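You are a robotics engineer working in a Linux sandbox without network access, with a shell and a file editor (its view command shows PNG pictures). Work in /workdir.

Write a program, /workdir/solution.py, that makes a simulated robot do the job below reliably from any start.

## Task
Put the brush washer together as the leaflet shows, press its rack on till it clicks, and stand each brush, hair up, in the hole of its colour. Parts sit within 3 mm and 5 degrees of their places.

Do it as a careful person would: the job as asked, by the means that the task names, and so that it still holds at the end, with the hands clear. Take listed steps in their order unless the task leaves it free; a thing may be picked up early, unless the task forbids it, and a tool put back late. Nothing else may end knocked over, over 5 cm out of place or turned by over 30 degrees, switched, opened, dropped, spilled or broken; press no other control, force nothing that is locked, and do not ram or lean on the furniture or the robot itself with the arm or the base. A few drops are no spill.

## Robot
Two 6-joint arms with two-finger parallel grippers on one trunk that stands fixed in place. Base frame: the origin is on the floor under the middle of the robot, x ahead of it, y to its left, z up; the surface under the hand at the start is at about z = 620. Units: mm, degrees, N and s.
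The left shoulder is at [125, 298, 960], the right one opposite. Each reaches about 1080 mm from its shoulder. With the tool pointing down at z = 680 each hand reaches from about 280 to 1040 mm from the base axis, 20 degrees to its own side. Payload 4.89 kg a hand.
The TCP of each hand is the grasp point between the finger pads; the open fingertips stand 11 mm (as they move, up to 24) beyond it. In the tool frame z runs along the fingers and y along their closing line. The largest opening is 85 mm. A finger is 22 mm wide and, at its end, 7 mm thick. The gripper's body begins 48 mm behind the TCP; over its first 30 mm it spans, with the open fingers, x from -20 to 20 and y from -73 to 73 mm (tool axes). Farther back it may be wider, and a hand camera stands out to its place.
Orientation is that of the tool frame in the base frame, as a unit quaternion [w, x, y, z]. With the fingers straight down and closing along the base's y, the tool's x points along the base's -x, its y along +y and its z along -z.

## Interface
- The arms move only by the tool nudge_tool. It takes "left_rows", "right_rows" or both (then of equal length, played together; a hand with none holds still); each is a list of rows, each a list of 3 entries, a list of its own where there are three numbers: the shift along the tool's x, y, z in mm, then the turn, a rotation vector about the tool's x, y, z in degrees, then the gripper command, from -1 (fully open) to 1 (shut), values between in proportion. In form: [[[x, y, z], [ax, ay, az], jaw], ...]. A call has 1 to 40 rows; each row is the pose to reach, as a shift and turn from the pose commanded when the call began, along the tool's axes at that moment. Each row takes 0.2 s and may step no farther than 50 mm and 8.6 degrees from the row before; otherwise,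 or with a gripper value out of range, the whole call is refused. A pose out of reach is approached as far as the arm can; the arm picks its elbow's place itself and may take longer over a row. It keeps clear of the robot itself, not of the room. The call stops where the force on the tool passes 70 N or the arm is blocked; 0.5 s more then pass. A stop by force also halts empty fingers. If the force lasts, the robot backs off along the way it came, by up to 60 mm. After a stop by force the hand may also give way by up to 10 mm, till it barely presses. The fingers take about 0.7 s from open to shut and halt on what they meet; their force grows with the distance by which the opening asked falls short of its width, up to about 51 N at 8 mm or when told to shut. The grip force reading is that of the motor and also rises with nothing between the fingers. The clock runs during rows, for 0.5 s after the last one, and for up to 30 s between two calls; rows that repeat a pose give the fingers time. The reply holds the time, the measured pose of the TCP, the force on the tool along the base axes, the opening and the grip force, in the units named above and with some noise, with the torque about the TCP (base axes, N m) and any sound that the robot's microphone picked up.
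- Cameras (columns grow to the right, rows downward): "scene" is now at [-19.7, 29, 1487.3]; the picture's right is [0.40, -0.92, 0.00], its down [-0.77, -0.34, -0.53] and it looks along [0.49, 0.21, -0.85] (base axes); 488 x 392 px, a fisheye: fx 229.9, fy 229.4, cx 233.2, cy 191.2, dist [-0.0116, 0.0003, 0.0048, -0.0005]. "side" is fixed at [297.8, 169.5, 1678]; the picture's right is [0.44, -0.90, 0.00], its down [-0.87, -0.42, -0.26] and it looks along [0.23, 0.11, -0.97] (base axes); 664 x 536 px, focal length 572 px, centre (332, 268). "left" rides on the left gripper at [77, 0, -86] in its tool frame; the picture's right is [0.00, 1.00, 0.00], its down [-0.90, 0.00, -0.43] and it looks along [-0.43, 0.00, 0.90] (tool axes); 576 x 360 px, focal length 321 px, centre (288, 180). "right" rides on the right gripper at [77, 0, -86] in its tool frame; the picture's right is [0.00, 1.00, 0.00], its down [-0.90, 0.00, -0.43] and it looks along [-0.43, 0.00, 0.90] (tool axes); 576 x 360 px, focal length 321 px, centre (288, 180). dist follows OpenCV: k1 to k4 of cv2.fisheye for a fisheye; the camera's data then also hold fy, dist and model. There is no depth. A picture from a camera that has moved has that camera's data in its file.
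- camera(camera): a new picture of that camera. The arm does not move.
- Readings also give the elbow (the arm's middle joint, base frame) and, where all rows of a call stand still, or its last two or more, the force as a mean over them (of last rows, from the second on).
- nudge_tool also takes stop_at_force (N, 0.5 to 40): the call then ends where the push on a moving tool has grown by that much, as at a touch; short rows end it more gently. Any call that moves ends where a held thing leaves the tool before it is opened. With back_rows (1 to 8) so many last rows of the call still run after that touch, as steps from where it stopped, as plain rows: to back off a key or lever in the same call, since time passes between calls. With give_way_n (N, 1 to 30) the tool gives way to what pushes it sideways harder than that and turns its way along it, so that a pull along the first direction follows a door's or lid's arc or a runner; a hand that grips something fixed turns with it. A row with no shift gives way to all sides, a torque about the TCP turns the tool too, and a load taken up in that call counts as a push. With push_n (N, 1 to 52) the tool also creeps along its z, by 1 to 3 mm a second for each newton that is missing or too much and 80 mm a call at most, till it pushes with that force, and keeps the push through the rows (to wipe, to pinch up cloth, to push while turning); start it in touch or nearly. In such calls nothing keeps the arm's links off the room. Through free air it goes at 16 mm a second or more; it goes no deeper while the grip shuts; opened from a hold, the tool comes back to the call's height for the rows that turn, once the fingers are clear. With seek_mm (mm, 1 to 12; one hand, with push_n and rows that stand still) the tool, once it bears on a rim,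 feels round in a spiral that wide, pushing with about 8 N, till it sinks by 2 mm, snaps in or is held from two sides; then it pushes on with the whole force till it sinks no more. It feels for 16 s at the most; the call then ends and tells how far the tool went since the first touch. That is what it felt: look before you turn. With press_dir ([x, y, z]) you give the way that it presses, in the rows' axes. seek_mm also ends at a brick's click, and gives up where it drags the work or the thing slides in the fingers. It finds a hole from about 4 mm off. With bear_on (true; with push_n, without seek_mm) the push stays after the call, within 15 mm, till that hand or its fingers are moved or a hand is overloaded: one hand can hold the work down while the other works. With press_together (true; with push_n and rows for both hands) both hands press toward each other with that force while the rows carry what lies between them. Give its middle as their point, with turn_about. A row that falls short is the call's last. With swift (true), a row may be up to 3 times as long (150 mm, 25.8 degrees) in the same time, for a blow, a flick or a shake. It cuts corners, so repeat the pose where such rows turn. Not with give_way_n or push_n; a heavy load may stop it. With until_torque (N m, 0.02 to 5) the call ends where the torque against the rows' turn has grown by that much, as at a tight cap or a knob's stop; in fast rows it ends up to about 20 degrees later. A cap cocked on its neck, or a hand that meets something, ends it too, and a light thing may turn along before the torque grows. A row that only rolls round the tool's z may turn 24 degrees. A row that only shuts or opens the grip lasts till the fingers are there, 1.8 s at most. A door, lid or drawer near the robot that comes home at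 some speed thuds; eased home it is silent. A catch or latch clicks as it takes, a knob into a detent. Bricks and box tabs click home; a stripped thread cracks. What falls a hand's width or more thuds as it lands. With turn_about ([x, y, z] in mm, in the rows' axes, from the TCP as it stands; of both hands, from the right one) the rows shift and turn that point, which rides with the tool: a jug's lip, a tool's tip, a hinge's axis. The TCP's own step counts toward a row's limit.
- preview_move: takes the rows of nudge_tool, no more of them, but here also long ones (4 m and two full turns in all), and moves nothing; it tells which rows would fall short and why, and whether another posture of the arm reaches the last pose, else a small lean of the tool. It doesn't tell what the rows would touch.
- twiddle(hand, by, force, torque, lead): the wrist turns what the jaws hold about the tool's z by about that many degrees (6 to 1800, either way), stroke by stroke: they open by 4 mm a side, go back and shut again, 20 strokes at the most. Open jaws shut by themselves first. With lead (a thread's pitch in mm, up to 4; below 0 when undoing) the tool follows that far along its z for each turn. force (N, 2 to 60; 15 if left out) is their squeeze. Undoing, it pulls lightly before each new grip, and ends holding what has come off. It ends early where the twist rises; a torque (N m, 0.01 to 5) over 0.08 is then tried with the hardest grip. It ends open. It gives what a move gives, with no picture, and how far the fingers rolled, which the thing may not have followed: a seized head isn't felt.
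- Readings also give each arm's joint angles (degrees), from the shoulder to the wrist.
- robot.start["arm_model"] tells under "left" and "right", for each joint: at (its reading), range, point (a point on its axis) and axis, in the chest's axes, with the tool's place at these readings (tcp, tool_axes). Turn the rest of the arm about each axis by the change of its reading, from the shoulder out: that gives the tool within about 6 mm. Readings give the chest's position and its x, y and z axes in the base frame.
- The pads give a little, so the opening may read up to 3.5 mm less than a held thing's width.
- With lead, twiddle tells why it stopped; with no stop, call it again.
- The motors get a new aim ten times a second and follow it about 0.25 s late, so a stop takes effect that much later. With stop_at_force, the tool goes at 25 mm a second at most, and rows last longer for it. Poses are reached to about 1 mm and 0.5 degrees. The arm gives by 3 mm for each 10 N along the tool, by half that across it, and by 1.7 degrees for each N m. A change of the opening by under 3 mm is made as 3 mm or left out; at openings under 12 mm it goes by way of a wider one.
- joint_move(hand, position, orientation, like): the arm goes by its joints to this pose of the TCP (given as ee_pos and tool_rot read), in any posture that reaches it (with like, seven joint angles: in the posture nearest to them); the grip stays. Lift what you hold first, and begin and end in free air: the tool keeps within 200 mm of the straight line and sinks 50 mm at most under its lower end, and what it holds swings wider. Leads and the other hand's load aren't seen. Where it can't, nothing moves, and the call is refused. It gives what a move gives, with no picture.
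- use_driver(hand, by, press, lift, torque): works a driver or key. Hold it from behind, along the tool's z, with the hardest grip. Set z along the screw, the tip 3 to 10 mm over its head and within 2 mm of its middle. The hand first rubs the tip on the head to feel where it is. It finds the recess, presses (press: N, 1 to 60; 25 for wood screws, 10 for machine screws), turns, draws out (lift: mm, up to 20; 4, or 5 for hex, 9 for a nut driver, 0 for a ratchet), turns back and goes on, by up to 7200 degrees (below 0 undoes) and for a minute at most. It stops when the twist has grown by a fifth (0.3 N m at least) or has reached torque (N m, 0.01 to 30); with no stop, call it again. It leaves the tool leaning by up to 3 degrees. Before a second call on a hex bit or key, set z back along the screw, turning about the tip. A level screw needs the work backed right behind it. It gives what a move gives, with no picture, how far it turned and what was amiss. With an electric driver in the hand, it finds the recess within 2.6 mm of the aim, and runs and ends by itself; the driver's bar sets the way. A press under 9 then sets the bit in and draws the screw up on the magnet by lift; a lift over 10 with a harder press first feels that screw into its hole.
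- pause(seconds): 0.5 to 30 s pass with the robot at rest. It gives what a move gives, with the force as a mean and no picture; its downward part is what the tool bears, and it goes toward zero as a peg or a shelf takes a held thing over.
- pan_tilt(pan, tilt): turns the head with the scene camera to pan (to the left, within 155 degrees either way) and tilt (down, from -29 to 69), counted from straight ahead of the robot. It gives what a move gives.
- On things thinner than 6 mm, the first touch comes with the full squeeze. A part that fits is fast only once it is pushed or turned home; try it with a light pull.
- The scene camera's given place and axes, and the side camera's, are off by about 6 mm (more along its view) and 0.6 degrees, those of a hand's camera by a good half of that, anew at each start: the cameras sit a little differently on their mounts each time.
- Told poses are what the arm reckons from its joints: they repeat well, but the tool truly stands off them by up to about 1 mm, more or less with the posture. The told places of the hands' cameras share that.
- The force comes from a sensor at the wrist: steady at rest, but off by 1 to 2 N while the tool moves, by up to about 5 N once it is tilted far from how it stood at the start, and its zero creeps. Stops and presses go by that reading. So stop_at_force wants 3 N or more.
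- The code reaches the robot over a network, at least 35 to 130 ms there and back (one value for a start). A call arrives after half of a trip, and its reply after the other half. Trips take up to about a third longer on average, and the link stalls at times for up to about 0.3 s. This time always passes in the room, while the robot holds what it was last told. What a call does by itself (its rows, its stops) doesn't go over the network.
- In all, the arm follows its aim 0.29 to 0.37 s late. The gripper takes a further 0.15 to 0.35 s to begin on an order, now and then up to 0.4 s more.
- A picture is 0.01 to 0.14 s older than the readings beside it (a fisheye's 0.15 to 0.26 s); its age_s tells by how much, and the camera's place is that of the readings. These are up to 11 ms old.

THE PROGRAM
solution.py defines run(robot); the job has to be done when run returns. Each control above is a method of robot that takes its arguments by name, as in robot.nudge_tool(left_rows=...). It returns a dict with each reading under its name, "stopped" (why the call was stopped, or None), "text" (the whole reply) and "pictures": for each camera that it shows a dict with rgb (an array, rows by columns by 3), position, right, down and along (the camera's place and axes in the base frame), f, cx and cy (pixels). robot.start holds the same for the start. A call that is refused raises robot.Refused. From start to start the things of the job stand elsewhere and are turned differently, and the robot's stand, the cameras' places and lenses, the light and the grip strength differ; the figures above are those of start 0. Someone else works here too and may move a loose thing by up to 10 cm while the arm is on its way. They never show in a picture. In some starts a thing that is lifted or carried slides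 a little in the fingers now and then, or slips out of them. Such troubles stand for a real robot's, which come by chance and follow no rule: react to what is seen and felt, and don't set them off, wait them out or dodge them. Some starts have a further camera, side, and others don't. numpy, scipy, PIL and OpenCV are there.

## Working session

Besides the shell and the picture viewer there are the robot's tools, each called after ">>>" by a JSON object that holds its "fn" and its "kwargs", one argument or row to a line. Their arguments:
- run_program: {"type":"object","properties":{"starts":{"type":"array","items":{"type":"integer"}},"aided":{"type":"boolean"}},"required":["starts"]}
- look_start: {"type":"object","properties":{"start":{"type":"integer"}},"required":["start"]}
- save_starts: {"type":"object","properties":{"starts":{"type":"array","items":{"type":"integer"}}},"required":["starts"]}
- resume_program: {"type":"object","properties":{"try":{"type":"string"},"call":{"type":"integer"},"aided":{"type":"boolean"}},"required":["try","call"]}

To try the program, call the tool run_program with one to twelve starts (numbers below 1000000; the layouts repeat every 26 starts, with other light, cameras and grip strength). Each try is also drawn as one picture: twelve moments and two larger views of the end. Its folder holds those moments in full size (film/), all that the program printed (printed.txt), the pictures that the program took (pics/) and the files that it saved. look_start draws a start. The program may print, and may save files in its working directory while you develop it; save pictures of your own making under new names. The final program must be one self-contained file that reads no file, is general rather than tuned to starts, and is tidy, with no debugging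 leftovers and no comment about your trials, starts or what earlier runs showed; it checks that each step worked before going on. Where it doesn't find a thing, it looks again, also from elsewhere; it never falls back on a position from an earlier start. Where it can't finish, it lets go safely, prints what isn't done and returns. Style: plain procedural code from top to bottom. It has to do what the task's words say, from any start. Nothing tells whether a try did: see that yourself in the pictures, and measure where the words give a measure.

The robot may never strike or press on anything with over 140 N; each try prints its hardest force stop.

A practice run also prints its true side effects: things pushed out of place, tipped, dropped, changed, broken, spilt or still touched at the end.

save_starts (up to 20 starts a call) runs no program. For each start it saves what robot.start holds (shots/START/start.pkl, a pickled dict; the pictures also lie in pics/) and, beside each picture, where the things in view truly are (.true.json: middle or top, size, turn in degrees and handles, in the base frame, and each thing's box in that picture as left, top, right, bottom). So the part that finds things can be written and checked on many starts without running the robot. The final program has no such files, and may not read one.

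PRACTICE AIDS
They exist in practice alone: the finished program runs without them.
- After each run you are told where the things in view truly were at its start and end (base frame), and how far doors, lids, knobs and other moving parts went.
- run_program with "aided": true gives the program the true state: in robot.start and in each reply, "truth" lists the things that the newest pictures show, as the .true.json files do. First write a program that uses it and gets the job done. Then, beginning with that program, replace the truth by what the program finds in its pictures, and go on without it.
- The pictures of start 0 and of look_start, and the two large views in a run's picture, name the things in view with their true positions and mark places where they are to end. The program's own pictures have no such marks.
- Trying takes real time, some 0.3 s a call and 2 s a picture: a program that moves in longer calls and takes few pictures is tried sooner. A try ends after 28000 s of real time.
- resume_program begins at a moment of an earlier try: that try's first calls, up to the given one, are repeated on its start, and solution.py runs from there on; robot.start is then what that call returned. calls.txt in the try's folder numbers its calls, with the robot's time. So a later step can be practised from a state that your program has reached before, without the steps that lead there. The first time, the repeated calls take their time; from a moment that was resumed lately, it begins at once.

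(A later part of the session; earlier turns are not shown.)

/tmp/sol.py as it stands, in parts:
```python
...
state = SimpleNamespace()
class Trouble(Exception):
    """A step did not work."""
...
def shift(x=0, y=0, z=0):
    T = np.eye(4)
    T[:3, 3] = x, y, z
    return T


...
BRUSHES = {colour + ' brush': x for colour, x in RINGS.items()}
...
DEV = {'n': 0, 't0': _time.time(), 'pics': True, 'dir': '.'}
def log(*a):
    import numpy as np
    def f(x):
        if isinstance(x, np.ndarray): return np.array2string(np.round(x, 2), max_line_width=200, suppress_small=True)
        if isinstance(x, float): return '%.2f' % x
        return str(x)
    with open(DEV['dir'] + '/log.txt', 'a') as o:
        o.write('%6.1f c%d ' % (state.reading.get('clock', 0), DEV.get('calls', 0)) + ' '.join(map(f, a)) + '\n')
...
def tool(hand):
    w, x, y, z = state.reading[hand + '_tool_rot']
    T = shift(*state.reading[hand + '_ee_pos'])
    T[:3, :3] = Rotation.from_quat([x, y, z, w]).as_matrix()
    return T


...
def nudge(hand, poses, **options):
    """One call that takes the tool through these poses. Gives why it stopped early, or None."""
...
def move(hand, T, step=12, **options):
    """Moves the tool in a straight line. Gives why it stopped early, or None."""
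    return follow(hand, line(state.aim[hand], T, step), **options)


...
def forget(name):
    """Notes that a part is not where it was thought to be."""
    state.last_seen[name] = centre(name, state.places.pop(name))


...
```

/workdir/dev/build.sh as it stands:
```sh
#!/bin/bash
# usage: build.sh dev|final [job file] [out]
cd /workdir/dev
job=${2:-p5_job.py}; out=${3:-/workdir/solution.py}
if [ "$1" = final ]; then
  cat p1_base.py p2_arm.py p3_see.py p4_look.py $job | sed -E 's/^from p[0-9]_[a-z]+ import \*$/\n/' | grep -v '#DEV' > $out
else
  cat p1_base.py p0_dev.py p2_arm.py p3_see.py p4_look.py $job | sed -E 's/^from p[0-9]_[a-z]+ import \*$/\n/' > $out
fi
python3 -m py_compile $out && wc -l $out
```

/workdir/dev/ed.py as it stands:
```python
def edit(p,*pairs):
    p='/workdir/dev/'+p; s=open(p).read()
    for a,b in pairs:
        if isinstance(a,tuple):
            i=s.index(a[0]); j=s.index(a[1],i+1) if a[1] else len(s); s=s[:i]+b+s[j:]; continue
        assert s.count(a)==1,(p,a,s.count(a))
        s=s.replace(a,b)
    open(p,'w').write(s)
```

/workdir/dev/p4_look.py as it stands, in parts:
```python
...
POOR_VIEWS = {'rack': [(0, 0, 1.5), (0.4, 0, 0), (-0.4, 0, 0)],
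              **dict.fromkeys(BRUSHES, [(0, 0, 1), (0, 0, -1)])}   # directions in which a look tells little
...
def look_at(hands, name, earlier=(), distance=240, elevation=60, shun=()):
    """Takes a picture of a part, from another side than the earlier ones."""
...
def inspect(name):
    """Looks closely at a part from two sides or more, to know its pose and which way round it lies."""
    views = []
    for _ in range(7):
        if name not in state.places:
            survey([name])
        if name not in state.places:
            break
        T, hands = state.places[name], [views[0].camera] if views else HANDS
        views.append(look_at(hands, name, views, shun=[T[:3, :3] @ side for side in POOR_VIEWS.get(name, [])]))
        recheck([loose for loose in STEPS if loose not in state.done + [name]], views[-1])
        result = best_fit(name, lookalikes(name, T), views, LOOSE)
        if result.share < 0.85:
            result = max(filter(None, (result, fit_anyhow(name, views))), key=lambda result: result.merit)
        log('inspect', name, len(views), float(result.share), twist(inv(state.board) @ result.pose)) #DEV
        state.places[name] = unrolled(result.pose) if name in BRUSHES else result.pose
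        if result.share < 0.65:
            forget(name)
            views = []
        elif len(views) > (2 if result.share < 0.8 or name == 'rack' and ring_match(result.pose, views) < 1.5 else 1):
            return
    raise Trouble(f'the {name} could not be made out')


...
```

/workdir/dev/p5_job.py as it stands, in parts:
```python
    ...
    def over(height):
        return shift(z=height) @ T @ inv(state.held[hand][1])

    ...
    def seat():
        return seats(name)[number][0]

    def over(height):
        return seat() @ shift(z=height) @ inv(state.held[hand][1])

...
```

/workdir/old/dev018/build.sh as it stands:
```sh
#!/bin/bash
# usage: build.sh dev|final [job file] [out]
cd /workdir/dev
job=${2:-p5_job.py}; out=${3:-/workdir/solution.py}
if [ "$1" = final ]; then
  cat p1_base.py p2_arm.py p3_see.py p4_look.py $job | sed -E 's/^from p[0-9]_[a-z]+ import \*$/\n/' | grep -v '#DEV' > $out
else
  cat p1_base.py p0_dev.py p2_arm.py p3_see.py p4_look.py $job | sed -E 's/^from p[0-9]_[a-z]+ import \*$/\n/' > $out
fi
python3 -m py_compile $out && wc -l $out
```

```bash
cd /workdir; cat dev/p5_job.py
```

```text
from p4_look import *
# ---------------------------------------------------------------- choosing grips

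PINCHES = {   # a point that the fingertips reach past, the axis along which they close, the width there, and a cost
    'long divider': [((x, 0, z), 'y', 4, cost) for x in (-35, 35) for z, cost in ((45, 0), (60, 1))]
                    + [((x, 0, z), 'x', 30, 1) for x in (-35, 35) for z in (71, 75)]
                    + [((0, y, 32.4), 'z', 65, 0) for y in (-2.1, 2.1)],
    'short divider': [((x, 0, z), 'y', 4, cost) for x, z, cost in ((0, 45, 0), (0, 60, 1), (-28, 40, 1), (28, 40, 1))]
                     + [((0, 0, z), 'x', 30, 1) for z in (71, 75)]
                     + [((x, y, 32.4), 'z', 65, 0) for x in (-30, 30) for y in (-2.1, 2.1)],
    'scrub plate': [((0, 26.4, z), axis, span, cost + (z - 45) / 15) for z in (45, 55, 65)
                    for axis, span, cost in (('y', 6, 0), ('x', 28, 0.5))]
                   + [((x, y, 3), 'z', 6, 2) for x in (-50, 50) for y in (-30, 30)],
    'comb': [((x, 0, 13), 'y', 8, abs(x) / 40) for x in (-55, -35, -18, 0, 18, 35, 55)]
            + [((x, 0, 15), 'z', 30, abs(x) / 100) for x in (-64, -18, 0, 18, 64)],
    'rack': [((x, 0, z), 'y', 34, abs(x) / 30 + (z - 35) / 15) for x in (-45, -25, 0, 25, 45) for z in (35, 48)]
            + [((x, 0, 31), 'z', 62, abs(x) / 50) for x in (-52, -26, 0, 26, 52)],
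    **{name: [((0, 0, z), 'y', 10.5, abs(z - 110) / 30) for z in (80, 95, 110, 125)] for name in BRUSHES}}
ENTRY = {'long divider': 65, 'short divider': 65, 'scrub plate': 65, 'comb': 11, 'rack': 7,
         **dict.fromkeys(BRUSHES, RACK_TOP - HOLE_FLOOR)}   # how high over its seat a part begins to go in
STANDS = {'long divider': FLAT, 'short divider': FLAT, 'scrub plate': UPRIGHT, 'comb': ON_END, 'rack': UPRIGHT + ON_END,
          **dict.fromkeys(BRUSHES, ON_END[:1])}   # how a part is set down for its last grip
LIES = {'scrub plate': RESTS['scrub plate'], 'comb': UPRIGHT + [turn(x=100), turn(x=-100)], 'rack': FLAT}   # and before
STANDOFF, HOVER = 50, 40
ROOM_TO_LET_GO = 9
WORST = 25   # the highest cost of a move that is still made


def pad_contact(name, G, span):
    """The area in which a pad meets a part, for a tool pose in the part's frame."""
    tip, areas = fingertip(span), []
    x, z = (grid.ravel() for grid in np.meshgrid(np.arange(-10.25, 11, 1.5), np.arange(tip - 0.75, tip - 37, -1.5)))
    for side in (-1, 1):
        points = apply(G, np.c_[x, np.full_like(x, side * (span / 2 - 0.7)), z])[:, None]
        areas.append(((points > SHAPES[name][:, 0]) & (points < SHAPES[name][:, 1])).all(2).any(1).sum() * 1.5 ** 2)
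    return min(areas)


@lru_cache(None)
def grips(name):
    """The ways to hold a part: the tool's pose in the part's frame, the width, the opening on approach, a cost."""
    axes, found = {'x': turn(z=90), 'y': np.eye(4), 'z': turn(x=90)}, []
    reaches = [(0, 16), (0, 11), (0, 7), (0, 3.5)] + [(corner, depth) for corner in (-11, 11) for depth in (12, 6, 2)]
    for (point, axis, span, cost), angle, (corner, depth) in itertools.product(PINCHES[name], range(0, 360, 9), reaches):
        G = shift(*point) @ axes[axis] @ DOWN @ turn(y=angle) @ shift(corner, 0, depth - fingertip(span))
        area = pad_contact(name, G, span)
        if area > 6 and (corner == 0 or angle % 90):
            cost += (16 - depth) / 6 + abs(corner) / 7 + max(45 / np.sqrt(area) - 3, 0)
            for flipped, room in itertools.product((G, G @ turn(z=180)), (18, 9)):
                overhang = max(apply(inv(flipped), lattice(SHAPES[name]))[..., 0].max() - 65, 0)
                found.append(SimpleNamespace(pose=flipped, width=span, opening=min(span + room, OPEN),
                                             cost=cost + (room < 18) / 2 + overhang / 50))
    return found


def slant(T):
    """How far a tool pose is from pointing straight down."""
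    return np.degrees(np.arccos(np.clip(-T[2, 2], -1, 1)))


def leaning(T):
    """A cost for a tool pose that does not point straight down."""
    return (slant(T) / 35) ** 2 if slant(T) < 62 and abs(T[2, 1]) < 0.7 else np.inf


def tightness(hand, checks):
    """A cost for little room around the arm. Each check is a tool pose, an opening, a load and the surroundings."""
    cost = 0
    for T, opening, load, world in checks:
        q = solve(hand, T)
        gap = clearance(hand, q, opening, load, world, state.parked[other(hand)])
        if gap < 0.3:
            return np.inf
        cost = max(cost, 3 / gap + strain(hand, q))
    return cost


def placing_cost(hand, name, grip, T, rise, full, bare):
    """The cost of lowering a part to a pose and letting go. The surroundings are given with and without it there."""
    P, opening = T @ grip.pose, min(grip.width + ROOM_TO_LET_GO, OPEN)
    checks = [(P @ shift(z=-back), opening, None, full) for back in (0, STANDOFF / 2, STANDOFF)]
    return tightness(hand, checks + [(shift(z=rise) @ P, grip.width, (name, inv(grip.pose)), bare)])


def seats(name):
    """The poses in which a part may end, each with a cost."""
    if name in BRUSHES:
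        hole = state.places['rack'] @ shift(BRUSHES[name], 0, HOLE_FLOOR)
        return [(hole @ turn(z=90 + roll), 0 if roll % 180 == 0 else 4) for roll in range(0, 360, 30)]
    return [(state.places['basin'] @ SEATS[name] @ turn(z=roll), 0) for roll in (0, 180)[:1 + (name in REVERSIBLE)]]


def seat_planner(name):
    """Gives a function that tells, for a hand and a grip, the cost of its best seat and that seat's number."""
    options, bare, known = seats(name), surroundings(without=[name]), {}
    worlds = [surroundings(more={name: seat}) for seat, _ in options]

    def best_seat(hand, grip):
        key = hand, grip.pose.tobytes()
        if key not in known:
            costs = [(cost, n) for n, (seat, cost) in enumerate(options) if slant(seat @ grip.pose) < 75]
            known[key] = next(cheapest(costs, lambda n: placing_cost(
                hand, name, grip, options[n][0], ENTRY[name] + HOVER, worlds[n], bare)), (np.inf, None))
        return known[key]

    return best_seat


def suitable_grips(name, T, attitudes):
    """The grips that suit a part both at a pose and in one of the attitudes, with their costs, the cheapest first."""
    costs = [(grip.cost + leaning(T @ grip.pose) + min(leaning(A @ grip.pose) for A in attitudes), grip)
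             for grip in grips(name) if T[2, :3] @ grip.pose[:3, 2] < 0]
    return sorted((entry for entry in costs if entry[0] < WORST), key=lambda entry: entry[0])


def pick_options(name, T, attitudes, onward, patience):
    """Yields the cost, the hand and the grip of the ways to pick up a part at a pose.

    It is to be set down in one of the attitudes, at a cost that the onward function tells.
    """
    full, bare = surroundings(more={name: T}), surroundings(without=[name])
    waiting = {hand: 0 if is_home(other(hand)) else 0.3 for hand in HANDS}
    options = [(cost + waiting[hand] + state.random.uniform(0, 2 * state.troubles), (hand, grip))
               for cost, grip in suitable_grips(name, T, attitudes) for hand in HANDS]

    def extra(option):
        hand, grip = option
        P = T @ grip.pose
        checks = [(P @ shift(z=-back), grip.opening, None, full) for back in (0, STANDOFF / 2, STANDOFF)]
        checks += [(shift(z=rise) @ P, grip.width, None, bare) for rise in (0, STANDOFF)]
        cost = tightness(hand, checks)
        return cost if cost == np.inf else cost + onward(hand, grip)[0]

    return cheapest(options, extra, patience)


def free_places(name, attitudes):
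    """Poses in which a part can rest on the board or the table, near where it is and near the basin, with costs."""
    here, bare, spots, found = centre(name, things(None)[name]), surroundings(without=[name]), [], []
    for x, y in itertools.product(range(-125, 451, 25), range(-450, 451, 25)):
        on_board = (np.abs([x, y]) < BOARD[0, 1, :2]).all()
        F = state.board @ shift(x, y, 0 if on_board else -BOARD_THICKNESS)
        low, high = (gap_to_things(carry(F, np.array([[0, 0, z, 0]])), bare) for z in (25, 90))
        if low > 24:
            detour = np.linalg.norm(F[:2, 3] - here[:2]) / 200 + np.hypot(x, y) / 400
            spots.append((detour + (90 - high) / 20 + (not on_board), on_board, F))
    for cost, on_board, F in sorted(spots, key=lambda entry: entry[0])[:90:3]:
        for attitude, yaw in itertools.product(attitudes, range(0, 360, 30)):
            T = F @ turn(z=yaw) @ resting(name, attitude)
            corners = apply(inv(state.board) @ T, lattice(SHAPES[name]))[..., :2]
            low, high = BOARD[0 if on_board else 1, :, :2]
            if ((corners > low + 6) & (corners < high - 6)).all():
                found.append((cost, T))
    return [(cost, T) for cost, T in found if gap_to_things(carry(shift(z=12) @ T, part_balls(name)), bare) > 9]


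def stand_planner(name, attitudes, onward):
    """Gives a function that tells, for a hand and a grip, the cost of a good place to set a part down, and that pose."""
    places, bare, known = free_places(name, attitudes), surroundings(without=[name]), {}

    def best_stand(hand, grip):
        def extra(n):
            T = places[n][1]
            if solve(hand, T @ grip.pose) is None:
                return np.inf
            cost = placing_cost(hand, name, grip, T, HOVER, surroundings(more={name: T}), bare)
            if cost < np.inf and n not in known:
                known[n] = onward(T)
            return cost + known.get(n, 0)

        options = sorted((cost, n) for n, (cost, T) in enumerate(places) if slant(T @ grip.pose) < 70)
        cost, n = next(cheapest(options[:150], extra, 6), (np.inf, None))
        return cost, None if n is None else places[n][1]

    return best_stand


def planners(name):
    """Yields the attitudes in which a part is set down next, with their planner: for no new grip, for one, for two."""
    def leads_on(attitude, later, onward):
        return any(onward(hand, grip)[0] < np.inf for _, grip in suitable_grips(name, attitude, later) for hand in HANDS)

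    stage = UPRIGHT, seat_planner(name)
    for table in (STANDS, LIES):
        yield stage
        attitudes = [attitude for attitude in table.get(name, []) if leads_on(attitude, *stage)]
        if not attitudes:
            return
        stage = attitudes, stand_planner(name, attitudes, lambda T, then=stage: next(
            pick_options(name, T, *then, 3), [np.inf])[0])
    yield stage


def ways_to_pick(name):
    """Yields a few ways to pick up a part: first those that take it straight to its place."""
    for stage, patience in zip(planners(name), (40, 8, 2)):
        yield from itertools.islice(pick_options(name, state.places[name], *stage, patience), 4)


# ---------------------------------------------------------------- taking and letting go

def holder_of(name):
    return next((hand for hand, load in state.held.items() if load and load[0] == name), None)


def grip_of(hand):
    return SimpleNamespace(pose=inv(state.held[hand][1]), width=state.spans[hand])


def take(hand, name, grip):
    """Comes up to a part, looks once more, grips it and lifts it. False if the hand cannot get there."""
    go_home(other(hand))
    set_fingers(hand, grip.opening)
    if not travel(hand, state.places[name] @ grip.pose @ shift(z=-STANDOFF)):
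        return False
    rest()
    result = fit(name, state.places[name], [snap(hand)], (1.5, 1.5, 1, 0.5, 0.5, 0.7))
    if result.share < 0.55 and result.weight > 4:
        raise Trouble(f'the {name} was no longer where it had been')
    goal, stroke = result.pose @ grip.pose, fingertip(grip.width) - fingertip(grip.opening)
    on_floor = gap_to_things(carry(goal, hand_balls(round(grip.width))), surroundings(without=[name])) < 1.8
    if not move(hand, goal @ shift(z=-STANDOFF)) and not move(hand, goal @ shift(z=-4), 5, stop_at_force=6):
        if move(hand, goal @ shift(z=on_floor * (stroke + 3)), 0.7, stop_at_force=4):
            move(hand, tool(hand) @ shift(z=-stroke - 0.5))
        log('arrived', twist(inv(goal) @ tool(hand))) #DEV
        if apart(tool(hand), goal)[0] < stroke + 4:
            set_fingers(hand, 0)
    if abs(width(hand) - grip.width + 0.5) > 2.5 or state.opening[hand]:
        set_fingers(hand, grip.opening)
        move(hand, goal @ shift(z=-STANDOFF))
        raise Trouble(f'the {name} was not gripped')
    error = twist(inv(goal) @ tool(hand)) * [1, 0, 1, 0, 1, 0]
    state.held[hand], state.spans[hand] = (name, inv(grip.pose @ pose(error))), width(hand)
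    del state.places[name]
    stopped = move(hand, shift(z=STANDOFF) @ state.aim[hand], 5, stop_at_force=30)
    if stopped:
        raise Trouble(f'the {name} could not be lifted: {stopped}')
    return True


def let_go(hand):
    """Takes the push off, opens the fingers a little and draws them back."""
    name, H = state.held[hand]
    move(hand, tool(hand))
    state.places[name], state.held[hand] = tool(hand) @ H, None
    set_fingers(hand, min(state.spans[hand] + ROOM_TO_LET_GO, OPEN))
    move(hand, state.aim[hand] @ shift(z=-STANDOFF), 8)


def fetch(name):
    """Picks a part up, if possible so that it can go straight to its place."""
    for cost, (hand, grip) in ways_to_pick(name):
        log('pick', name, hand, float(cost), twist(grip.pose), grip.opening) #DEV
        if take(hand, name, grip):
            return
    raise Trouble(f'there was no way to pick up the {name}')


def post_watcher(hand, poses):
    """Has the other hand look at a held part from the side, clear of these tool poses. Gives the cameras that see it."""
    name, flat = state.held[hand][0], np.cross(tool(hand)[:3, 1], [0, 0, 1])
    angles = [q for q in (solve(hand, T) for T in poses) if q is not None]
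    keep_out = [np.concatenate(arm_balls(hand, q, width(hand) + ROOM_TO_LET_GO)) for q in angles]
    points = np.r_[points_on(name), points_on(name) - [0, 0, 30]]
    seen = look([other(hand)], points, 270, 38, [flat, -flat], name, keep_out)
    return [hand, other(hand)] if seen else [hand]


def check_hold(hand, views):
    """Sees how a part lies between the fingers, where it can slide and turn. The hand's own view comes first.

    False if the part could not be made out.
    """
    name, H = state.held[hand]
    frame = views[0].holder
    result = fit(name, frame @ H, views, (1.5, 0.4, 1.5, 0.3, 1, 0.3), frame)
    if result.share < 0.88:
        down = -frame[2, :3] * [1, 0, 1]
        slid = [frame @ shift(*sag * down) @ turn(y=angle) @ H for sag in (0, 12, 24) for angle in (0, -15, 15, -30, 30)]
        wide = max((fit(name, T, views, (6, 0.7, 6, 0.4, 6, 0.4), frame) for T in slid), key=lambda result: result.merit)
        result = wide if wide.share > result.share + 0.05 else result
    log('hold?', name, float(result.share), float(result.weight)) #DEV
    if result.share < 0.6:
        return False
    if name == 'rack':
        result.pose = max(lookalikes(name, result.pose), key=lambda T: ring_match(T, views))
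    state.held[hand] = name, inv(result.views[0].holder) @ result.pose
    log('hold', name, twist(state.held[hand][1] @ inv(H))) #DEV
    return True


def set_down(hand, T):
    """Lowers a held part to a resting pose until it touches, and lets go."""
    name = state.held[hand][0]

    def over(height):
        return shift(z=height) @ T @ inv(state.held[hand][1])

    make_room(hand)
    if not travel(hand, over(HOVER)):
        raise Trouble(f'the {name} could not be brought to a free place')
    rest()
    check_hold(hand, [snap(hand)])
    if not move(hand, over(HOVER)) and not move(hand, over(5), 5, stop_at_force=5):
        move(hand, over(-12), 0.7, stop_at_force=4)
    log('stood', twist(inv(T) @ tool(hand) @ state.held[hand][1])) #DEV
    let_go(hand)


def put_aside(hand):
    """Sets a held part down at a free place: in a way that it can rest in, or else turned as it is held."""
    name = state.held[hand][0]
    as_held = things(None)[name].copy()
    as_held[:3, 3] = 0
    for attitudes in (STANDS[name] + LIES.get(name, []), [as_held]):
        T = stand_planner(name, attitudes, lambda T: 0)(hand, grip_of(hand))[1]
        if T is not None:
            return set_down(hand, T)
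    raise Trouble(f'there was no free place for the {name}')


# ---------------------------------------------------------------- putting parts in

def is_seated(name):
    """Whether a part was last seen in its place. A brush may lean in its hole, and the rack may still need pressing."""
    if name not in state.places:
        return False
    errors = [twist(inv(seat) @ state.places[name]) for seat, _ in seats(name)]
    log('seated?', name, min(errors, key=np.linalg.norm)) #DEV
    if name in BRUSHES:
        butt, mouth = apply(inv(seats(name)[0][0]) @ state.places[name], [[0, 0, 0], [0, 0, ENTRY[name]]])
        return np.hypot(*mouth[:2]) < 5 and abs(butt[2]) < 15 and slant(state.places[name] @ DOWN) < 8
    return any((np.abs(error) < (2.7, 2.7, 4.5 if name == 'rack' else 2.7, 4, 4, 4)).all() for error in errors)


def put_in(hand, name, number):
    base, entry = 'rack' if name in BRUSHES else 'basin', ENTRY[name]
    doubt = 12 if entry > 30 else 4   # a part that seems to stop within this of its seat is let go and then looked at

    def seat():
        return seats(name)[number][0]

    def over(height):
        return seat() @ shift(z=height) @ inv(state.held[hand][1])

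    def offset():
        return twist(inv(seat()) @ tool(hand) @ state.held[hand][1])

    def lower(height, step, limit):
        return move(hand, shift(z=height - offset()[2]) @ state.aim[hand], step, stop_at_force=limit)

    def watch():
        rest()
        if not check_hold(hand, refit_washer(base, [snap(camera) for camera in cameras])):
            raise Trouble(f'the {name} could not be made out in the hand')
        log('offset', offset()) #DEV

    go_home(other(hand))
    if not travel(hand, over(entry + HOVER)):
        raise Trouble(f'the {name} could not be brought over its place')
    cameras = post_watcher(hand, [over(entry), over(0), over(0) @ shift(z=-STANDOFF)])
    watch()
    for _ in range(4):
        if move(hand, over(max(entry + 6, offset()[2]))) or move(hand, over(entry + 6), 5, stop_at_force=6):
            raise Trouble(f'the {name} touched something over its place')
        watch()
        if np.abs(offset() - [0, 0, entry + 6, 0, 0, 0]).max() < 2.5:
            break
    move(hand, over(entry + 3), 1, stop_at_force=4)
    log('offset', offset()) #DEV
    if move(hand, over(entry - 4), 0.7, stop_at_force=4) and offset()[2] > entry - 3:
        log('entry', offset()) #DEV
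        nudge(hand, [state.aim[hand]] * 2, push_n=8, seek_mm=3, press_dir=(-tool(hand)[2, :3]).tolist())
        log('sought', offset()) #DEV
    if offset()[2] > doubt:
        lower(doubt - 1, 4, 10)
    log('down', offset()) #DEV
    lower(-doubt, 0.7, 6)
    log('seated', offset()) #DEV
    if offset()[2] > doubt - 1:
        watch()
    if offset()[2] > doubt:
        raise Trouble(f'the {name} did not go in')
    let_go(hand)
    rest()
    result = fit(name, seat(), refit_washer(base, [snap(camera) for camera in cameras]), (2, 2, 4, 2, 2, 2))
    log('left', name, float(result.share), float(result.weight)) #DEV
    if result.share > 0.6:
        state.places[name] = result.pose
    else:
        inspect(name)


def press_rack():
    """Presses on the middle of the rack with shut fingers until it clicks."""
    top, world = state.places['rack'] @ shift(z=RACK_TOP), surroundings()
    options = [(lean / 10 + (not is_home(other(hand))) + abs(yaw % 180 - 90) / 90,
                (hand, top @ turn(z=yaw) @ DOWN @ turn(y=lean * side) @ shift(z=-fingertip(0))))
               for hand in HANDS for yaw in range(0, 360, 90) for lean in (0, 8, 16) for side in (-1, 1)]
    ways_in = cheapest(options, lambda way: tightness(way[0], [(shift(z=up) @ way[1], 0, None, world) for up in (10, 40)]))
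    for _, (hand, T) in itertools.islice(ways_in, 4):
        go_home(other(hand))
        set_fingers(hand, 0)
        if travel(hand, shift(z=30) @ T):
            move(hand, shift(z=-5) @ T, 2, stop_at_force=5)
            log('touch', twist(inv(T) @ tool(hand))) #DEV
            for push in (15, 30, 42, 52):
                if not state.clicked:
                    nudge(hand, [state.aim[hand]] * 10, push_n=push, press_dir=(-tool(hand)[2, :3]).tolist())
                    log('pressed', twist(inv(T) @ tool(hand))) #DEV
            move(hand, shift(z=30) @ T, 5)
            break
    if not state.clicked:
        raise Trouble('the rack did not click')
    state.places['rack'] = seats('rack')[0][0]


def advance(name):
    """Takes a part one stage on: into the hand, to a place for a new grip, or into its seat."""
    hand = holder_of(name)
    if not hand:
        inspect(name)
        if not is_seated(name):
            survey([loose for loose in STEPS if loose in state.last_seen])
            fetch(name)
        return
    if name == 'rack':
        check_hold(hand, [snap(hand)])
    for regrips, (_, planner) in enumerate(planners(name)):
        cost, goal = planner(hand, grip_of(hand))
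        if cost < WORST * (1 + regrips):
            log('goal', name, regrips, float(cost), twist(inv(state.board) @ goal) if regrips else goal) #DEV
            return set_down(hand, goal) if regrips else put_in(hand, name, goal)
    put_aside(hand)


def recover(name):
    """Gets the hands clear after a trouble. A part that keeps giving trouble is set down to be gripped anew."""
    for hand in HANDS:
        state.aim[hand] = tool(hand)
        rise(hand)
    if state.washer_lost:
        find_basin(HANDS)
    if holder_of(name) and state.troubles % 3 == 0:
        put_aside(holder_of(name))


def fit_part(name):
    """Works on a part until it has been seen in its place, starting over from where things are after a trouble."""
    state.troubles, state.clicked, upset = 0, False, False
    for _ in range(30):
        try:
            if upset:
                recover(name)
            upset = False
            if not is_seated(name):
                advance(name)
            elif name == 'rack' and not state.clicked:
                press_rack()
            else:
                return state.done.append(name)
        except (Trouble, state.robot.Refused) as trouble:
            print(f'Trying again, since {trouble}.')
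            log('TROUBLE', trouble) #DEV
            state.troubles, upset = state.troubles + 1, True
            if state.troubles == 10:
                break
    raise Trouble(f'the {name} could not be put in its place')


# ---------------------------------------------------------------- the job

def begin(robot):
    start = robot.start
    state.robot, state.reading, state.random = robot, start, np.random.default_rng(0)
    state.chest = shift(*start['chest position'])
    state.shoulders = {hand: state.chest @ shift(*start['arm_model'][hand]['point'][0]) for hand in HANDS}
    state.ranges = {hand: JOINT_RANGE.copy() for hand in HANDS}
    state.homes = {hand: joints(hand) for hand in HANDS}
    state.parked = {hand: np.concatenate(arm_balls(hand, joints(hand), OPEN)) for hand in HANDS}
    state.backward = {hand: reaches_backward(joints(hand)) for hand in HANDS}
    state.mounts = {hand: inv(tool(hand)) @ told_eye(start['pictures'][hand]) for hand in HANDS}
    state.aim = {hand: tool(hand) for hand in HANDS}
    state.opening, state.held, state.spans = dict.fromkeys(HANDS, OPEN), dict.fromkeys(HANDS), {}
    state.places, state.last_seen, state.done, state.hue_counts, state.leaflet = {}, {}, [], {}, None
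    state.searching, state.washer_lost, state.clicked, state.troubles = True, False, False, 0


def look_over():
    """Looks at the finished washer from several sides. Gives the parts that none of the looks shows in their places."""
    unseen, views = list(STEPS), []
    while unseen and len(views) < 4:
        views.append(look_at(HANDS, 'basin', views, distance=380, elevation=58))
        view = refit_washer('basin', views[-1:])
        fits = {name: fit(name, state.places[name], view, (1.5,) * 6) for name in unseen}
        log('over', [(name[:3], round(float(r.share), 2), round(r.weight)) for name, r in fits.items()]) #DEV
        unseen = [name for name in unseen if fits[name].share < 0.6 or fits[name].weight < 4]
    return unseen


def clear_hands():
    """Sets down what is still held and takes both hands away from the work."""
    for hand in sorted(HANDS, key=lambda hand: bool(state.held[hand])) * 2:
        try:
            state.aim[hand] = tool(hand)
            rise(hand)
            if state.held[hand]:
                put_aside(hand)
            go_home(hand)
        except (Trouble, state.robot.Refused) as trouble:
            print(f'While clearing the hands, {trouble}.')


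def run(robot):
    robot = counted(robot) #DEV
    begin(robot)
    try:
        get_bearings()
        for name in STEPS:
            log('=====', name) #DEV
            fit_part(name)
        left = look_over()
    except (Trouble, robot.Refused) as trouble:
        print(f'Stopping, since {trouble}.')
        left = [name for name in STEPS if name not in state.done]
    clear_hands()
    print('Not in place: ' + ', '.join(left) + '.' if left else 'The washer is assembled and the brushes stand in it.')
```

```bash
cd /workdir/dev; cat > e1.py <<'EOF'
from ed import edit
edit('p5_job.py',
("""STANDOFF, HOVER = 50, 40
""", """PECKS = [(0, 0), (-1.5, 0), (1.5, 0), (0, -1.5), (0, 1.5), (-3, 0), (3, 0)]   # where a part feels for its way in
STANDOFF, HOVER = 50, 40
"""),
("""    doubt = 12 if entry > 30 else 4   # a part that seems to stop within this of its seat is let go and then looked at
""", """    inside = entry - min(entry / 4.5, 5)
    doubt = min(inside, 12)   # a part that seems to stop within this of its seat is let go and then looked at
"""),
("""    def over(height):
        return seat() @ shift(z=height) @ inv(state.held[hand][1])

    def offset():""", """    def over(height, aside=(0, 0)):
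        return seat() @ shift(*aside, height) @ inv(state.held[hand][1])

    def offset():"""),
("""    move(hand, over(entry + 3), 1, stop_at_force=4)
    log('offset', offset()) #DEV
    if move(hand, over(entry - 4), 0.7, stop_at_force=4) and offset()[2] > entry - 3:
        log('entry', offset()) #DEV
        nudge(hand, [state.aim[hand]] * 2, push_n=8, seek_mm=3, press_dir=(-tool(hand)[2, :3]).tolist())
        log('sought', offset()) #DEV
    if offset()[2] > doubt:
""", """    for aside in PECKS:
        move(hand, over(entry + 3, aside), 1, stop_at_force=4)
        log('offset', offset()) #DEV
        if not move(hand, over(entry - 8, aside), 0.7, stop_at_force=4) or offset()[2] < inside:
            break
        log('peck', offset()) #DEV
        move(hand, over(entry + 3, aside), 2)
    else:
        raise Trouble(f'the {name} found no way in')
    if offset()[2] > doubt:
"""))
edit('p4_look.py',
("""        views.append(look_at(hands, name, views, shun=[T[:3, :3] @ side for side in POOR_VIEWS.get(name, [])]))
""", """        shun, standing = [T[:3, :3] @ side for side in POOR_VIEWS.get(name, [])], name in BRUSHES and T[2, 2] > 0.8
        views.append(look_at(hands, name, views, elevation=38 if standing else 60, shun=shun))
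"""),
("""        if result.share < 0.65:
            forget(name)""", """        if result.share < (0.65 if views[1:] else 0.5):
            forget(name)"""))
EOF
python3 e1.py; cat t_plan.py; cat off.py; cat why.py
```

```text
import sys; sys.path.insert(0,'/workdir/dev')
from off import *
def true_places(s):
    t=truth(s); P={'basin':true_board(s)}; B=P['basin']
    P['long divider']=B@shift(82,240,3)@turn(z=-90); P['short divider']=B@shift(-5,240,3)@turn(z=90)
    for n,y in (('yellow',-209),('red',-271),('green',-331)): P[n+' brush']=B@shift(-130,y,20)@turn(y=90)
    for n in ('scrub plate','comb','rack'):
        k=t.get(TRUE.get(n,n))
        if not k: continue
        if n=='rack': R=turn(z=k['yaw'])@turn(x=90)
        elif k['tilt']>45: R=turn(z=k['yaw']+90)@turn(x=100)
        else: R=turn(z=k['yaw']+90)
        P[n]=shift(*k['centre'])@R@shift(*-middle(n))
        if n=='rack': P[n]=shift(z=max(0,k['foot_top_z'][1]-(k['centre'][2]+17)))@P[n]
    return P
def put(h,q):
    state.reading[h+'_joint angles']=np.insert(q,2,0); T=chain(h,q)[1]
    x,y,z,w=Rotation.from_matrix(T[:3,:3]).as_quat(); state.reading[h+'_tool_rot']=[w,x,y,z]; state.reading[h+'_ee_pos']=T[:3,3]; state.aim[h]=T
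def setup(s):
    d=boot(s); state.board=true_board(s); state.reading=dict(d)
    state.places={'basin':state.board}
    for h in HANDS[::-1]: choose_home(h); put(h,state.homes[h])
    state.leaflet=scan_for_leaflet([view_of(h,d['pictures'][h]) for h in ('left','right','scene')])[0]
    state.places=true_places(s); state.searching=False
    for h in HANDS: put(h,state.homes[h])
def pidx(h): return next((k for k,q in enumerate(PARKING) if np.abs(q-state.homes[h]).max()<1e-6),'-')
if __name__=='__main__':
  for s in map(int,sys.argv[1:]):
    t0=time.time(); setup(s); o=['homes %s%s lim%d %.0fs'%(pidx('left'),pidx('right'),state.ranges['left'][1,1],time.time()-t0)]
    for name in STEPS:
        t0=time.time()
        if name in state.places:
            T=state.places[name]; r=None
            for lvl,(stage,pat) in enumerate(zip(planners(name),(40,8,2))):
                r=next(pick_options(name,T,*stage,pat),None)
                if r: break
            if r:
                h,g=r[1]; c,S=stage[1](h,g); S=S if lvl else seats(name)[S][0]
                o.append('%s %s%s %.1f(%d/%d w%d)'%(name[:3],h[0],'+'*lvl,r[0],slant(T@g.pose),slant(S@g.pose),g.width))
            else: o.append(name+' NONE')
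            if time.time()-t0>4: o[-1]+=' %.0fs'%(time.time()-t0)
        state.places[name]=seats(name)[0][0]
    print(s,' | '.join(o),flush=True)
"""offline harness: from off import *"""
import sys,os,pickle,json,glob,time,subprocess
sys.path.insert(0,'/workdir/dev'); sys.path.insert(0,'/tmp')
subprocess.run(['/workdir/dev/build.sh','dev','p5_job.py','/tmp/sol.py'],stdout=subprocess.DEVNULL)
from sol import *
import sol
from mont import mont
np.set_printoptions(precision=2,suppress=True,linewidth=200)
os.makedirs('/tmp/off',exist_ok=True); DEV['dir']='/tmp/off'
for f in glob.glob('/tmp/off/*'): os.remove(f)
def boot(s):
    d=pickle.load(open(f'/workdir/shots/{s}/start.pkl','rb'))
    begin(SimpleNamespace(start=d))
    return d
def truth(s):
    o={}
    for k in (s%26,s):
        for f in glob.glob(f'/workdir/shots/{k}/pics/*.true.json'):
            for t in json.load(open(f))['things']: o[t['name']]=t
    return o
def load(f):
    d=pickle.load(open(f,'rb')); state.reading=d['r']
    h=min(HANDS,key=lambda h:np.linalg.norm(np.array(d['r'][h+'_ee_pos'])-d['pic']['position']))
    return view_of(h,d['pic'])
ALL=list(range(26))+list(range(1001,1021))
def true_board(s):
    t=truth(s)
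    if 'brush basin' in t: b=t['brush basin']; return shift(*b['centre'][:2],629)@turn(z=b['yaw']+90)
    b=t['stippling brush']; return shift(*b['centre'][:2],629)@turn(z=b['yaw']+90)@shift(33,209,0)
TRUE={'basin':'brush basin','comb':'wiper comb','rack':'brush rack','red brush':'flat wash brush','yellow brush':'stippling brush','green brush':'pointed brush'}
def recall(run,c):
    cam,pic,keep=pickle.load(open(f'/workdir/runs/{run}/c{c:03d}.pkl','rb'))
    vars(state).update(keep); return view_of(cam,pic)
PAL={'grey':(200,200,200),'wood':(120,160,200),'red':(0,0,255),'yellow':(0,255,255),'blue':(255,0,0),'teal':(128,128,0),'green':(0,255,0)}
def masks(v):
    im=sum(v.colour[k][...,None]*np.uint8(c) for k,c in PAL.items()); im[v.robot>0]//=2
    return np.concatenate([cv2.rotate(np.uint8(255*(np.clip(v.rgb[:,:,::-1],0,255)/255)**.7),1),cv2.rotate(im,1)],1)
import sys; sys.path.insert(0,'/workdir/dev')
from t_plan import *
from collections import Counter
def solids_named(without=(),more=None):
    places={n:T for n,T in {**state.places,**(more or {})}.items() if n not in without}
    S={'board':[(state.board,BOARD)],'room':[(state.board,ROOM)],'lamp':[(state.board@LAMP_PLACE,LAMP)],'trunk':[(state.chest,TRUNK)],'leaflet':leaflet_solids(),**{n:[(T,SHAPES[n])] for n,T in places.items()}}
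    o={}
    for k,sl in S.items():
        fr=np.array([inv(T@shift(*b.mean(0))) for T,bs in sl for b in bs]); o[k]=(fr[:,:3].reshape(-1,4).T,np.concatenate([(bs[:,1]-bs[:,0])/2 for _,bs in sl]))
    return o
def why(hand,T,opening,W):
    q=solve(hand,T)
    if q is None: return -999,'ik'
    g=arm_balls(hand,q,opening); base,upper,fore,*outer=g; names=['upper','fore','w1','w2','hand']; parts=[upper[2:],fore,*outer]
    c=[(gap_to_things(b,w),n+'-'+k) for n,b in zip(names,parts) for k,w in W.items()]
    c+=[(gap_between(np.concatenate(parts),state.parked[other(hand)]),'neighbour'),(gap_between(np.concatenate(outer),np.r_[base,upper[:-2]])-16,'self-base'),(gap_between(fore,carry(state.shoulders[hand],FOOT)),'foot'),(gap_between(outer[2],fore)+20,'hand-fore')]
    return min(c)
```

```bash
cd /workdir/dev; ./build.sh dev
```

```text
1781 /workdir/solution.py
```

>>> {"fn": "run_program", "kwargs": {
  "starts": [135,136,139,141,142,143]
}}

```text
start 135: the program ran to its end; ended at 1037 s after 425 calls; force stops 0; side effects: none; picture: runs/022_start135/film.png
truly, at the start (base frame, mm): long divider middle [718.0, 140.0, 672.0], turned -180.0 degrees; short divider middle [633.0, 140.0, 672.0], turned -90.0 degrees; scrub plate middle [601.0, 276.0, 670.0], turned -99.0 degrees; wiper comb middle [527.0, 107.0, 644.0], turned -27.0 degrees; flat wash brush middle [606.0, -371.0, 649.0], turned -90.0 degrees; stippling brush middle [605.0, -309.0, 649.0], turned -90.0 degrees; pointed brush middle [606.0, -431.0, 649.0], turned -90.0 degrees; brush rack middle [777.0, -487.0, 646.0], turned 95.0 degrees; brush basin middle [638.0, -100.0, 664.0], turned -90.0 degrees; washer parts board middle [638.0, -100.0, 635.0], turned -90.0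 degrees
truly, at the end (base frame, mm): long divider middle [607.0, -101.0, 674.0], turned -90.0 degrees; short divider middle [607.0, -151.0, 674.0], turned -90.0 degrees; scrub plate middle [607.0, -46.0, 675.0], turned -90.0 degrees; wiper comb middle [608.0, -54.0, 702.0], turned 90.0 degrees; flat wash brush middle [718.0, -48.0, 740.0], turned -79.0 degrees; stippling brush middle [720.0, -100.0, 740.0], turned -102.0 degrees; pointed brush middle [723.0, -154.0, 740.0], turned -79.0 degrees; brush rack middle [720.0, -100.0, 667.0], turned -90.0 degrees
truly, parts that move: top plan chest drawer slides from 0 (shut) to 613 (open) mm: 0 at the start, 0 to 0 on the way, 0 at the end; second plan chest drawer slides from 0 (shut) to 613 (open) mm: 0 at the start, 0 to 0 on the way, 0 at the end; third plan chest drawer slides from 0 (shut) to 613 (open) mm: 0 at the start, 0 to 0 on the way, 0 at the end
The washer is assembled and the brushes stand in it.

start 136: the program ran to its end; ended at 1127 s after 439 calls; force stops 0; side effects: none; picture: runs/022_start136/film.png
truly, at the start (base frame, mm): long divider middle [718.0, 240.0, 672.0], turned 180.0 degrees; short divider middle [633.0, 240.0, 672.0], turned -90.0 degrees; scrub plate middle [636.0, 396.0, 670.0], turned -9.0 degrees; wiper comb middle [503.0, 312.0, 644.0], turned -141.0 degrees; flat wash brush middle [605.0, -271.0, 649.0], turned -90.0 degrees; stippling brush middle [605.0, -209.0, 649.0], turned -90.0 degrees; pointed brush middle [605.0, -331.0, 649.0], turned -90.0 degrees; brush rack middle [797.0, -316.0, 646.0], turned -4.0 degrees; brush basin middle [638.0, 0.0, 664.0], turned -90.0 degrees; washer parts board middle [638.0, 0.0, 635.0], turned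 -90.0 degrees
truly, at the end (base frame, mm): long divider middle [604.0, -4.0, 674.0], turned -88.0 degrees; short divider middle [606.0, -52.0, 674.0], turned 91.0 degrees; scrub plate middle [603.0, 53.0, 675.0], turned -89.0 degrees; wiper comb middle [602.0, 44.0, 702.0], turned 91.0 degrees; flat wash brush middle [714.0, 53.0, 740.0], turned -77.0 degrees; stippling brush middle [720.0, 5.0, 739.0], turned -99.0 degrees; pointed brush middle [719.0, -51.0, 740.0], turned -77.0 degrees; brush rack middle [717.0, 1.0, 667.0], turned -89.0 degrees
truly, parts that move: top plan chest drawer slides from 0 (shut) to 613 (open) mm: 0 at the start, 0 to 0 on the way, 0 at the end; second plan chest drawer slides from 0 (shut) to 613 (open) mm: 0 at the start, 0 to 0 on the way, 0 at the end; third plan chest drawer slides from 0 (shut) to 613 (open) mm: 0 at the start, 0 to 0 on the way, 0 at the end
Trying again, since the rack could not be brought over its place.
Trying again, since row 1 steps farther than a row can; nothing moved.
Trying again, since row 1 steps farther than a row can; nothing moved.
Trying again, since row 1 steps farther than a row can; nothing moved.
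The washer is assembled and the brushes stand in it.

start 139: the program ran to its end; ended at 1449 s after 529 calls; force stops 0; side effects: none; picture: runs/022_start139/film.png
truly, at the start (base frame, mm): long divider middle [718.0, 140.0, 672.0], turned -180.0 degrees; short divider middle [633.0, 140.0, 672.0], turned -90.0 degrees; scrub plate middle [601.0, 304.0, 670.0], turned 85.0 degrees; wiper comb middle [492.0, 34.0, 644.0], turned -179.0 degrees; flat wash brush middle [606.0, -371.0, 649.0], turned -90.0 degrees; stippling brush middle [605.0, -309.0, 649.0], turned -90.0 degrees; pointed brush middle [606.0, -431.0, 649.0], turned -90.0 degrees; brush rack middle [801.0, -456.0, 646.0], turned -127.0 degrees; brush basin middle [638.0, -100.0, 664.0], turned -90.0 degrees; washer parts board middle [638.0, -100.0, 635.0], turned -90.0 degrees
truly, at the end (base frame, mm): long divider middle [608.0, -102.0, 674.0], turned -90.0 degrees; short divider middle [608.0, -151.0, 674.0], turned -90.0 degrees; scrub plate middle [607.0, -46.0, 675.0], turned -90.0 degrees; wiper comb middle [608.0, -55.0, 702.0], turned 90.0 degrees; flat wash brush middle [723.0, -51.0, 740.0], turned -79.0 degrees; stippling brush middle [720.0, -99.0, 740.0], turned -102.0 degrees; pointed brush middle [725.0, -151.0, 740.0], turned -79.0 degrees; brush rack middle [721.0, -100.0, 667.0], turned -90.0 degrees
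truly, parts that move: top plan chest drawer slides from 0 (shut) to 613 (open) mm: 0 at the start, 0 to 0 on the way, 0 at the end; second plan chest drawer slides from 0 (shut) to 613 (open) mm: 0 at the start, 0 to 0 on the way, 0 at the end; third plan chest drawer slides from 0 (shut) to 613 (open) mm: 0 at the start, 0 to 0 on the way, 0 at the end
Trying again, since the scrub plate slipped out of the fingers.
Trying again, since the rack slipped out of the fingers.
The washer is assembled and the brushes stand in it.

start 141: the program ran to its end; ended at 983 s after 412 calls; force stops 0; side effects: none; picture: runs/022_start141/film.png
truly, at the start (base frame, mm): long divider middle [718.0, 140.0, 672.0], turned 180.0 degrees; short divider middle [633.0, 140.0, 672.0], turned -90.0 degrees; scrub plate middle [716.0, 318.0, 670.0], turned 20.0 degrees; wiper comb middle [494.0, 159.0, 644.0], turned -35.0 degrees; flat wash brush middle [605.0, -371.0, 649.0], turned -90.0 degrees; stippling brush middle [605.0, -309.0, 649.0], turned -90.0 degrees; pointed brush middle [605.0, -431.0, 649.0], turned -90.0 degrees; brush rack middle [827.0, -419.0, 644.0], turned -55.0 degrees; brush basin middle [638.0, -100.0, 664.0], turned -90.0 degrees; washer parts board middle [638.0, -100.0, 635.0], turned -90.0 degrees
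truly, at the end (base frame, mm): long divider middle [608.0, -103.0, 674.0], turned -90.0 degrees; short divider middle [608.0, -151.0, 674.0], turned 90.0 degrees; scrub plate middle [609.0, -46.0, 675.0], turned -90.0 degrees; wiper comb middle [608.0, -55.0, 702.0], turned -90.0 degrees; flat wash brush middle [719.0, -50.0, 740.0], turned -79.0 degrees; stippling brush middle [719.0, -103.0, 740.0], turned -101.0 degrees; pointed brush middle [723.0, -152.0, 740.0], turned -79.0 degrees; brush rack middle [721.0, -100.0, 667.0], turned -90.0 degrees
truly, parts that move: top plan chest drawer slides from 0 (shut) to 613 (open) mm: 0 at the start, 0 to 0 on the way, 0 at the end; second plan chest drawer slides from 0 (shut) to 613 (open) mm: 0 at the start, 0 to 0 on the way, 0 at the end; third plan chest drawer slides from 0 (shut) to 613 (open) mm: 0 at the start, 0 to 0 on the way, 0 at the end
The washer is assembled and the brushes stand in it.

start 142: the program ran to its end; ended at 1072 s after 420 calls; force stops 0; side effects: none; picture: runs/022_start142/film.png
truly, at the start (base frame, mm): long divider middle [718.0, 190.0, 672.0], turned 180.0 degrees; short divider middle [633.0, 190.0, 672.0], turned -90.0 degrees; scrub plate middle [582.0, 363.0, 670.0], turned -115.0 degrees; wiper comb middle [678.0, 187.0, 644.0], turned -4.0 degrees; flat wash brush middle [605.0, -321.0, 649.0], turned -90.0 degrees; stippling brush middle [605.0, -259.0, 649.0], turned -90.0 degrees; pointed brush middle [605.0, -381.0, 649.0], turned -90.0 degrees; brush rack middle [797.0, -429.0, 646.0], turned -53.0 degrees; brush basin middle [638.0, -50.0, 664.0], turned -90.0 degrees; washer parts board middle [638.0, -50.0, 635.0], turned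 -90.0 degrees
truly, at the end (base frame, mm): long divider middle [609.0, -53.0, 674.0], turned -90.0 degrees; short divider middle [608.0, -102.0, 674.0], turned -90.0 degrees; scrub plate middle [608.0, 4.0, 675.0], turned -90.0 degrees; wiper comb middle [609.0, -6.0, 702.0], turned -90.0 degrees; flat wash brush middle [725.0, 2.0, 740.0], turned -79.0 degrees; stippling brush middle [719.0, -47.0, 740.0], turned -102.0 degrees; pointed brush middle [719.0, -101.0, 740.0], turned -79.0 degrees; brush rack middle [722.0, -50.0, 667.0], turned -90.0 degrees
truly, parts that move: top plan chest drawer slides from 0 (shut) to 613 (open) mm: 0 at the start, 0 to 0 on the way, 0 at the end; second plan chest drawer slides from 0 (shut) to 613 (open) mm: 0 at the start, 0 to 0 on the way, 0 at the end; third plan chest drawer slides from 0 (shut) to 613 (open) mm: 0 at the start, 0 to 0 on the way, 0 at the end
Trying again, since the comb was no longer where it had been.
The washer is assembled and the brushes stand in it.

start 143: the program ran to its end; ended at 1126 s after 410 calls; force stops 0; side effects: none; picture: runs/022_start143/film.png
truly, at the start (base frame, mm): long divider middle [818.0, 340.0, 672.0], turned 180.0 degrees; short divider middle [733.0, 340.0, 672.0], turned -90.0 degrees; scrub plate middle [771.0, 483.0, 670.0], turned -95.0 degrees; wiper comb middle [608.0, 382.0, 644.0], turned -124.0 degrees; flat wash brush middle [705.0, -171.0, 649.0], turned -90.0 degrees; stippling brush middle [705.0, -109.0, 649.0], turned -90.0 degrees; pointed brush middle [705.0, -231.0, 649.0], turned -90.0 degrees; brush rack middle [943.0, -214.0, 643.0], turned -53.0 degrees; brush basin middle [738.0, 100.0, 664.0], turned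 -90.0 degrees; washer parts board middle [738.0, 100.0, 635.0], turned -90.0 degrees
truly, at the end (base frame, mm): long divider middle [708.0, 97.0, 674.0], turned -90.0 degrees; short divider middle [709.0, 48.0, 674.0], turned -90.0 degrees; scrub plate middle [709.0, 153.0, 675.0], turned -90.0 degrees; wiper comb middle [708.0, 144.0, 702.0], turned -90.0 degrees; flat wash brush middle [821.0, 151.0, 740.0], turned -79.0 degrees; stippling brush middle [818.0, 96.0, 739.0], turned -99.0 degrees; pointed brush middle [819.0, 45.0, 740.0], turned -79.0 degrees; brush rack middle [822.0, 99.0, 667.0], turned -90.0 degrees
truly, parts that move: top plan chest drawer slides from 0 (shut) to 613 (open) mm: 0 at the start, 0 to 0 on the way, 0 at the end; second plan chest drawer slides from 0 (shut) to 613 (open) mm: 0 at the start, 0 to 0 on the way, 0 at the end; third plan chest drawer slides from 0 (shut) to 613 (open) mm: 0 at the start, 0 to 0 on the way, 0 at the end
The washer is assembled and the brushes stand in it.
```

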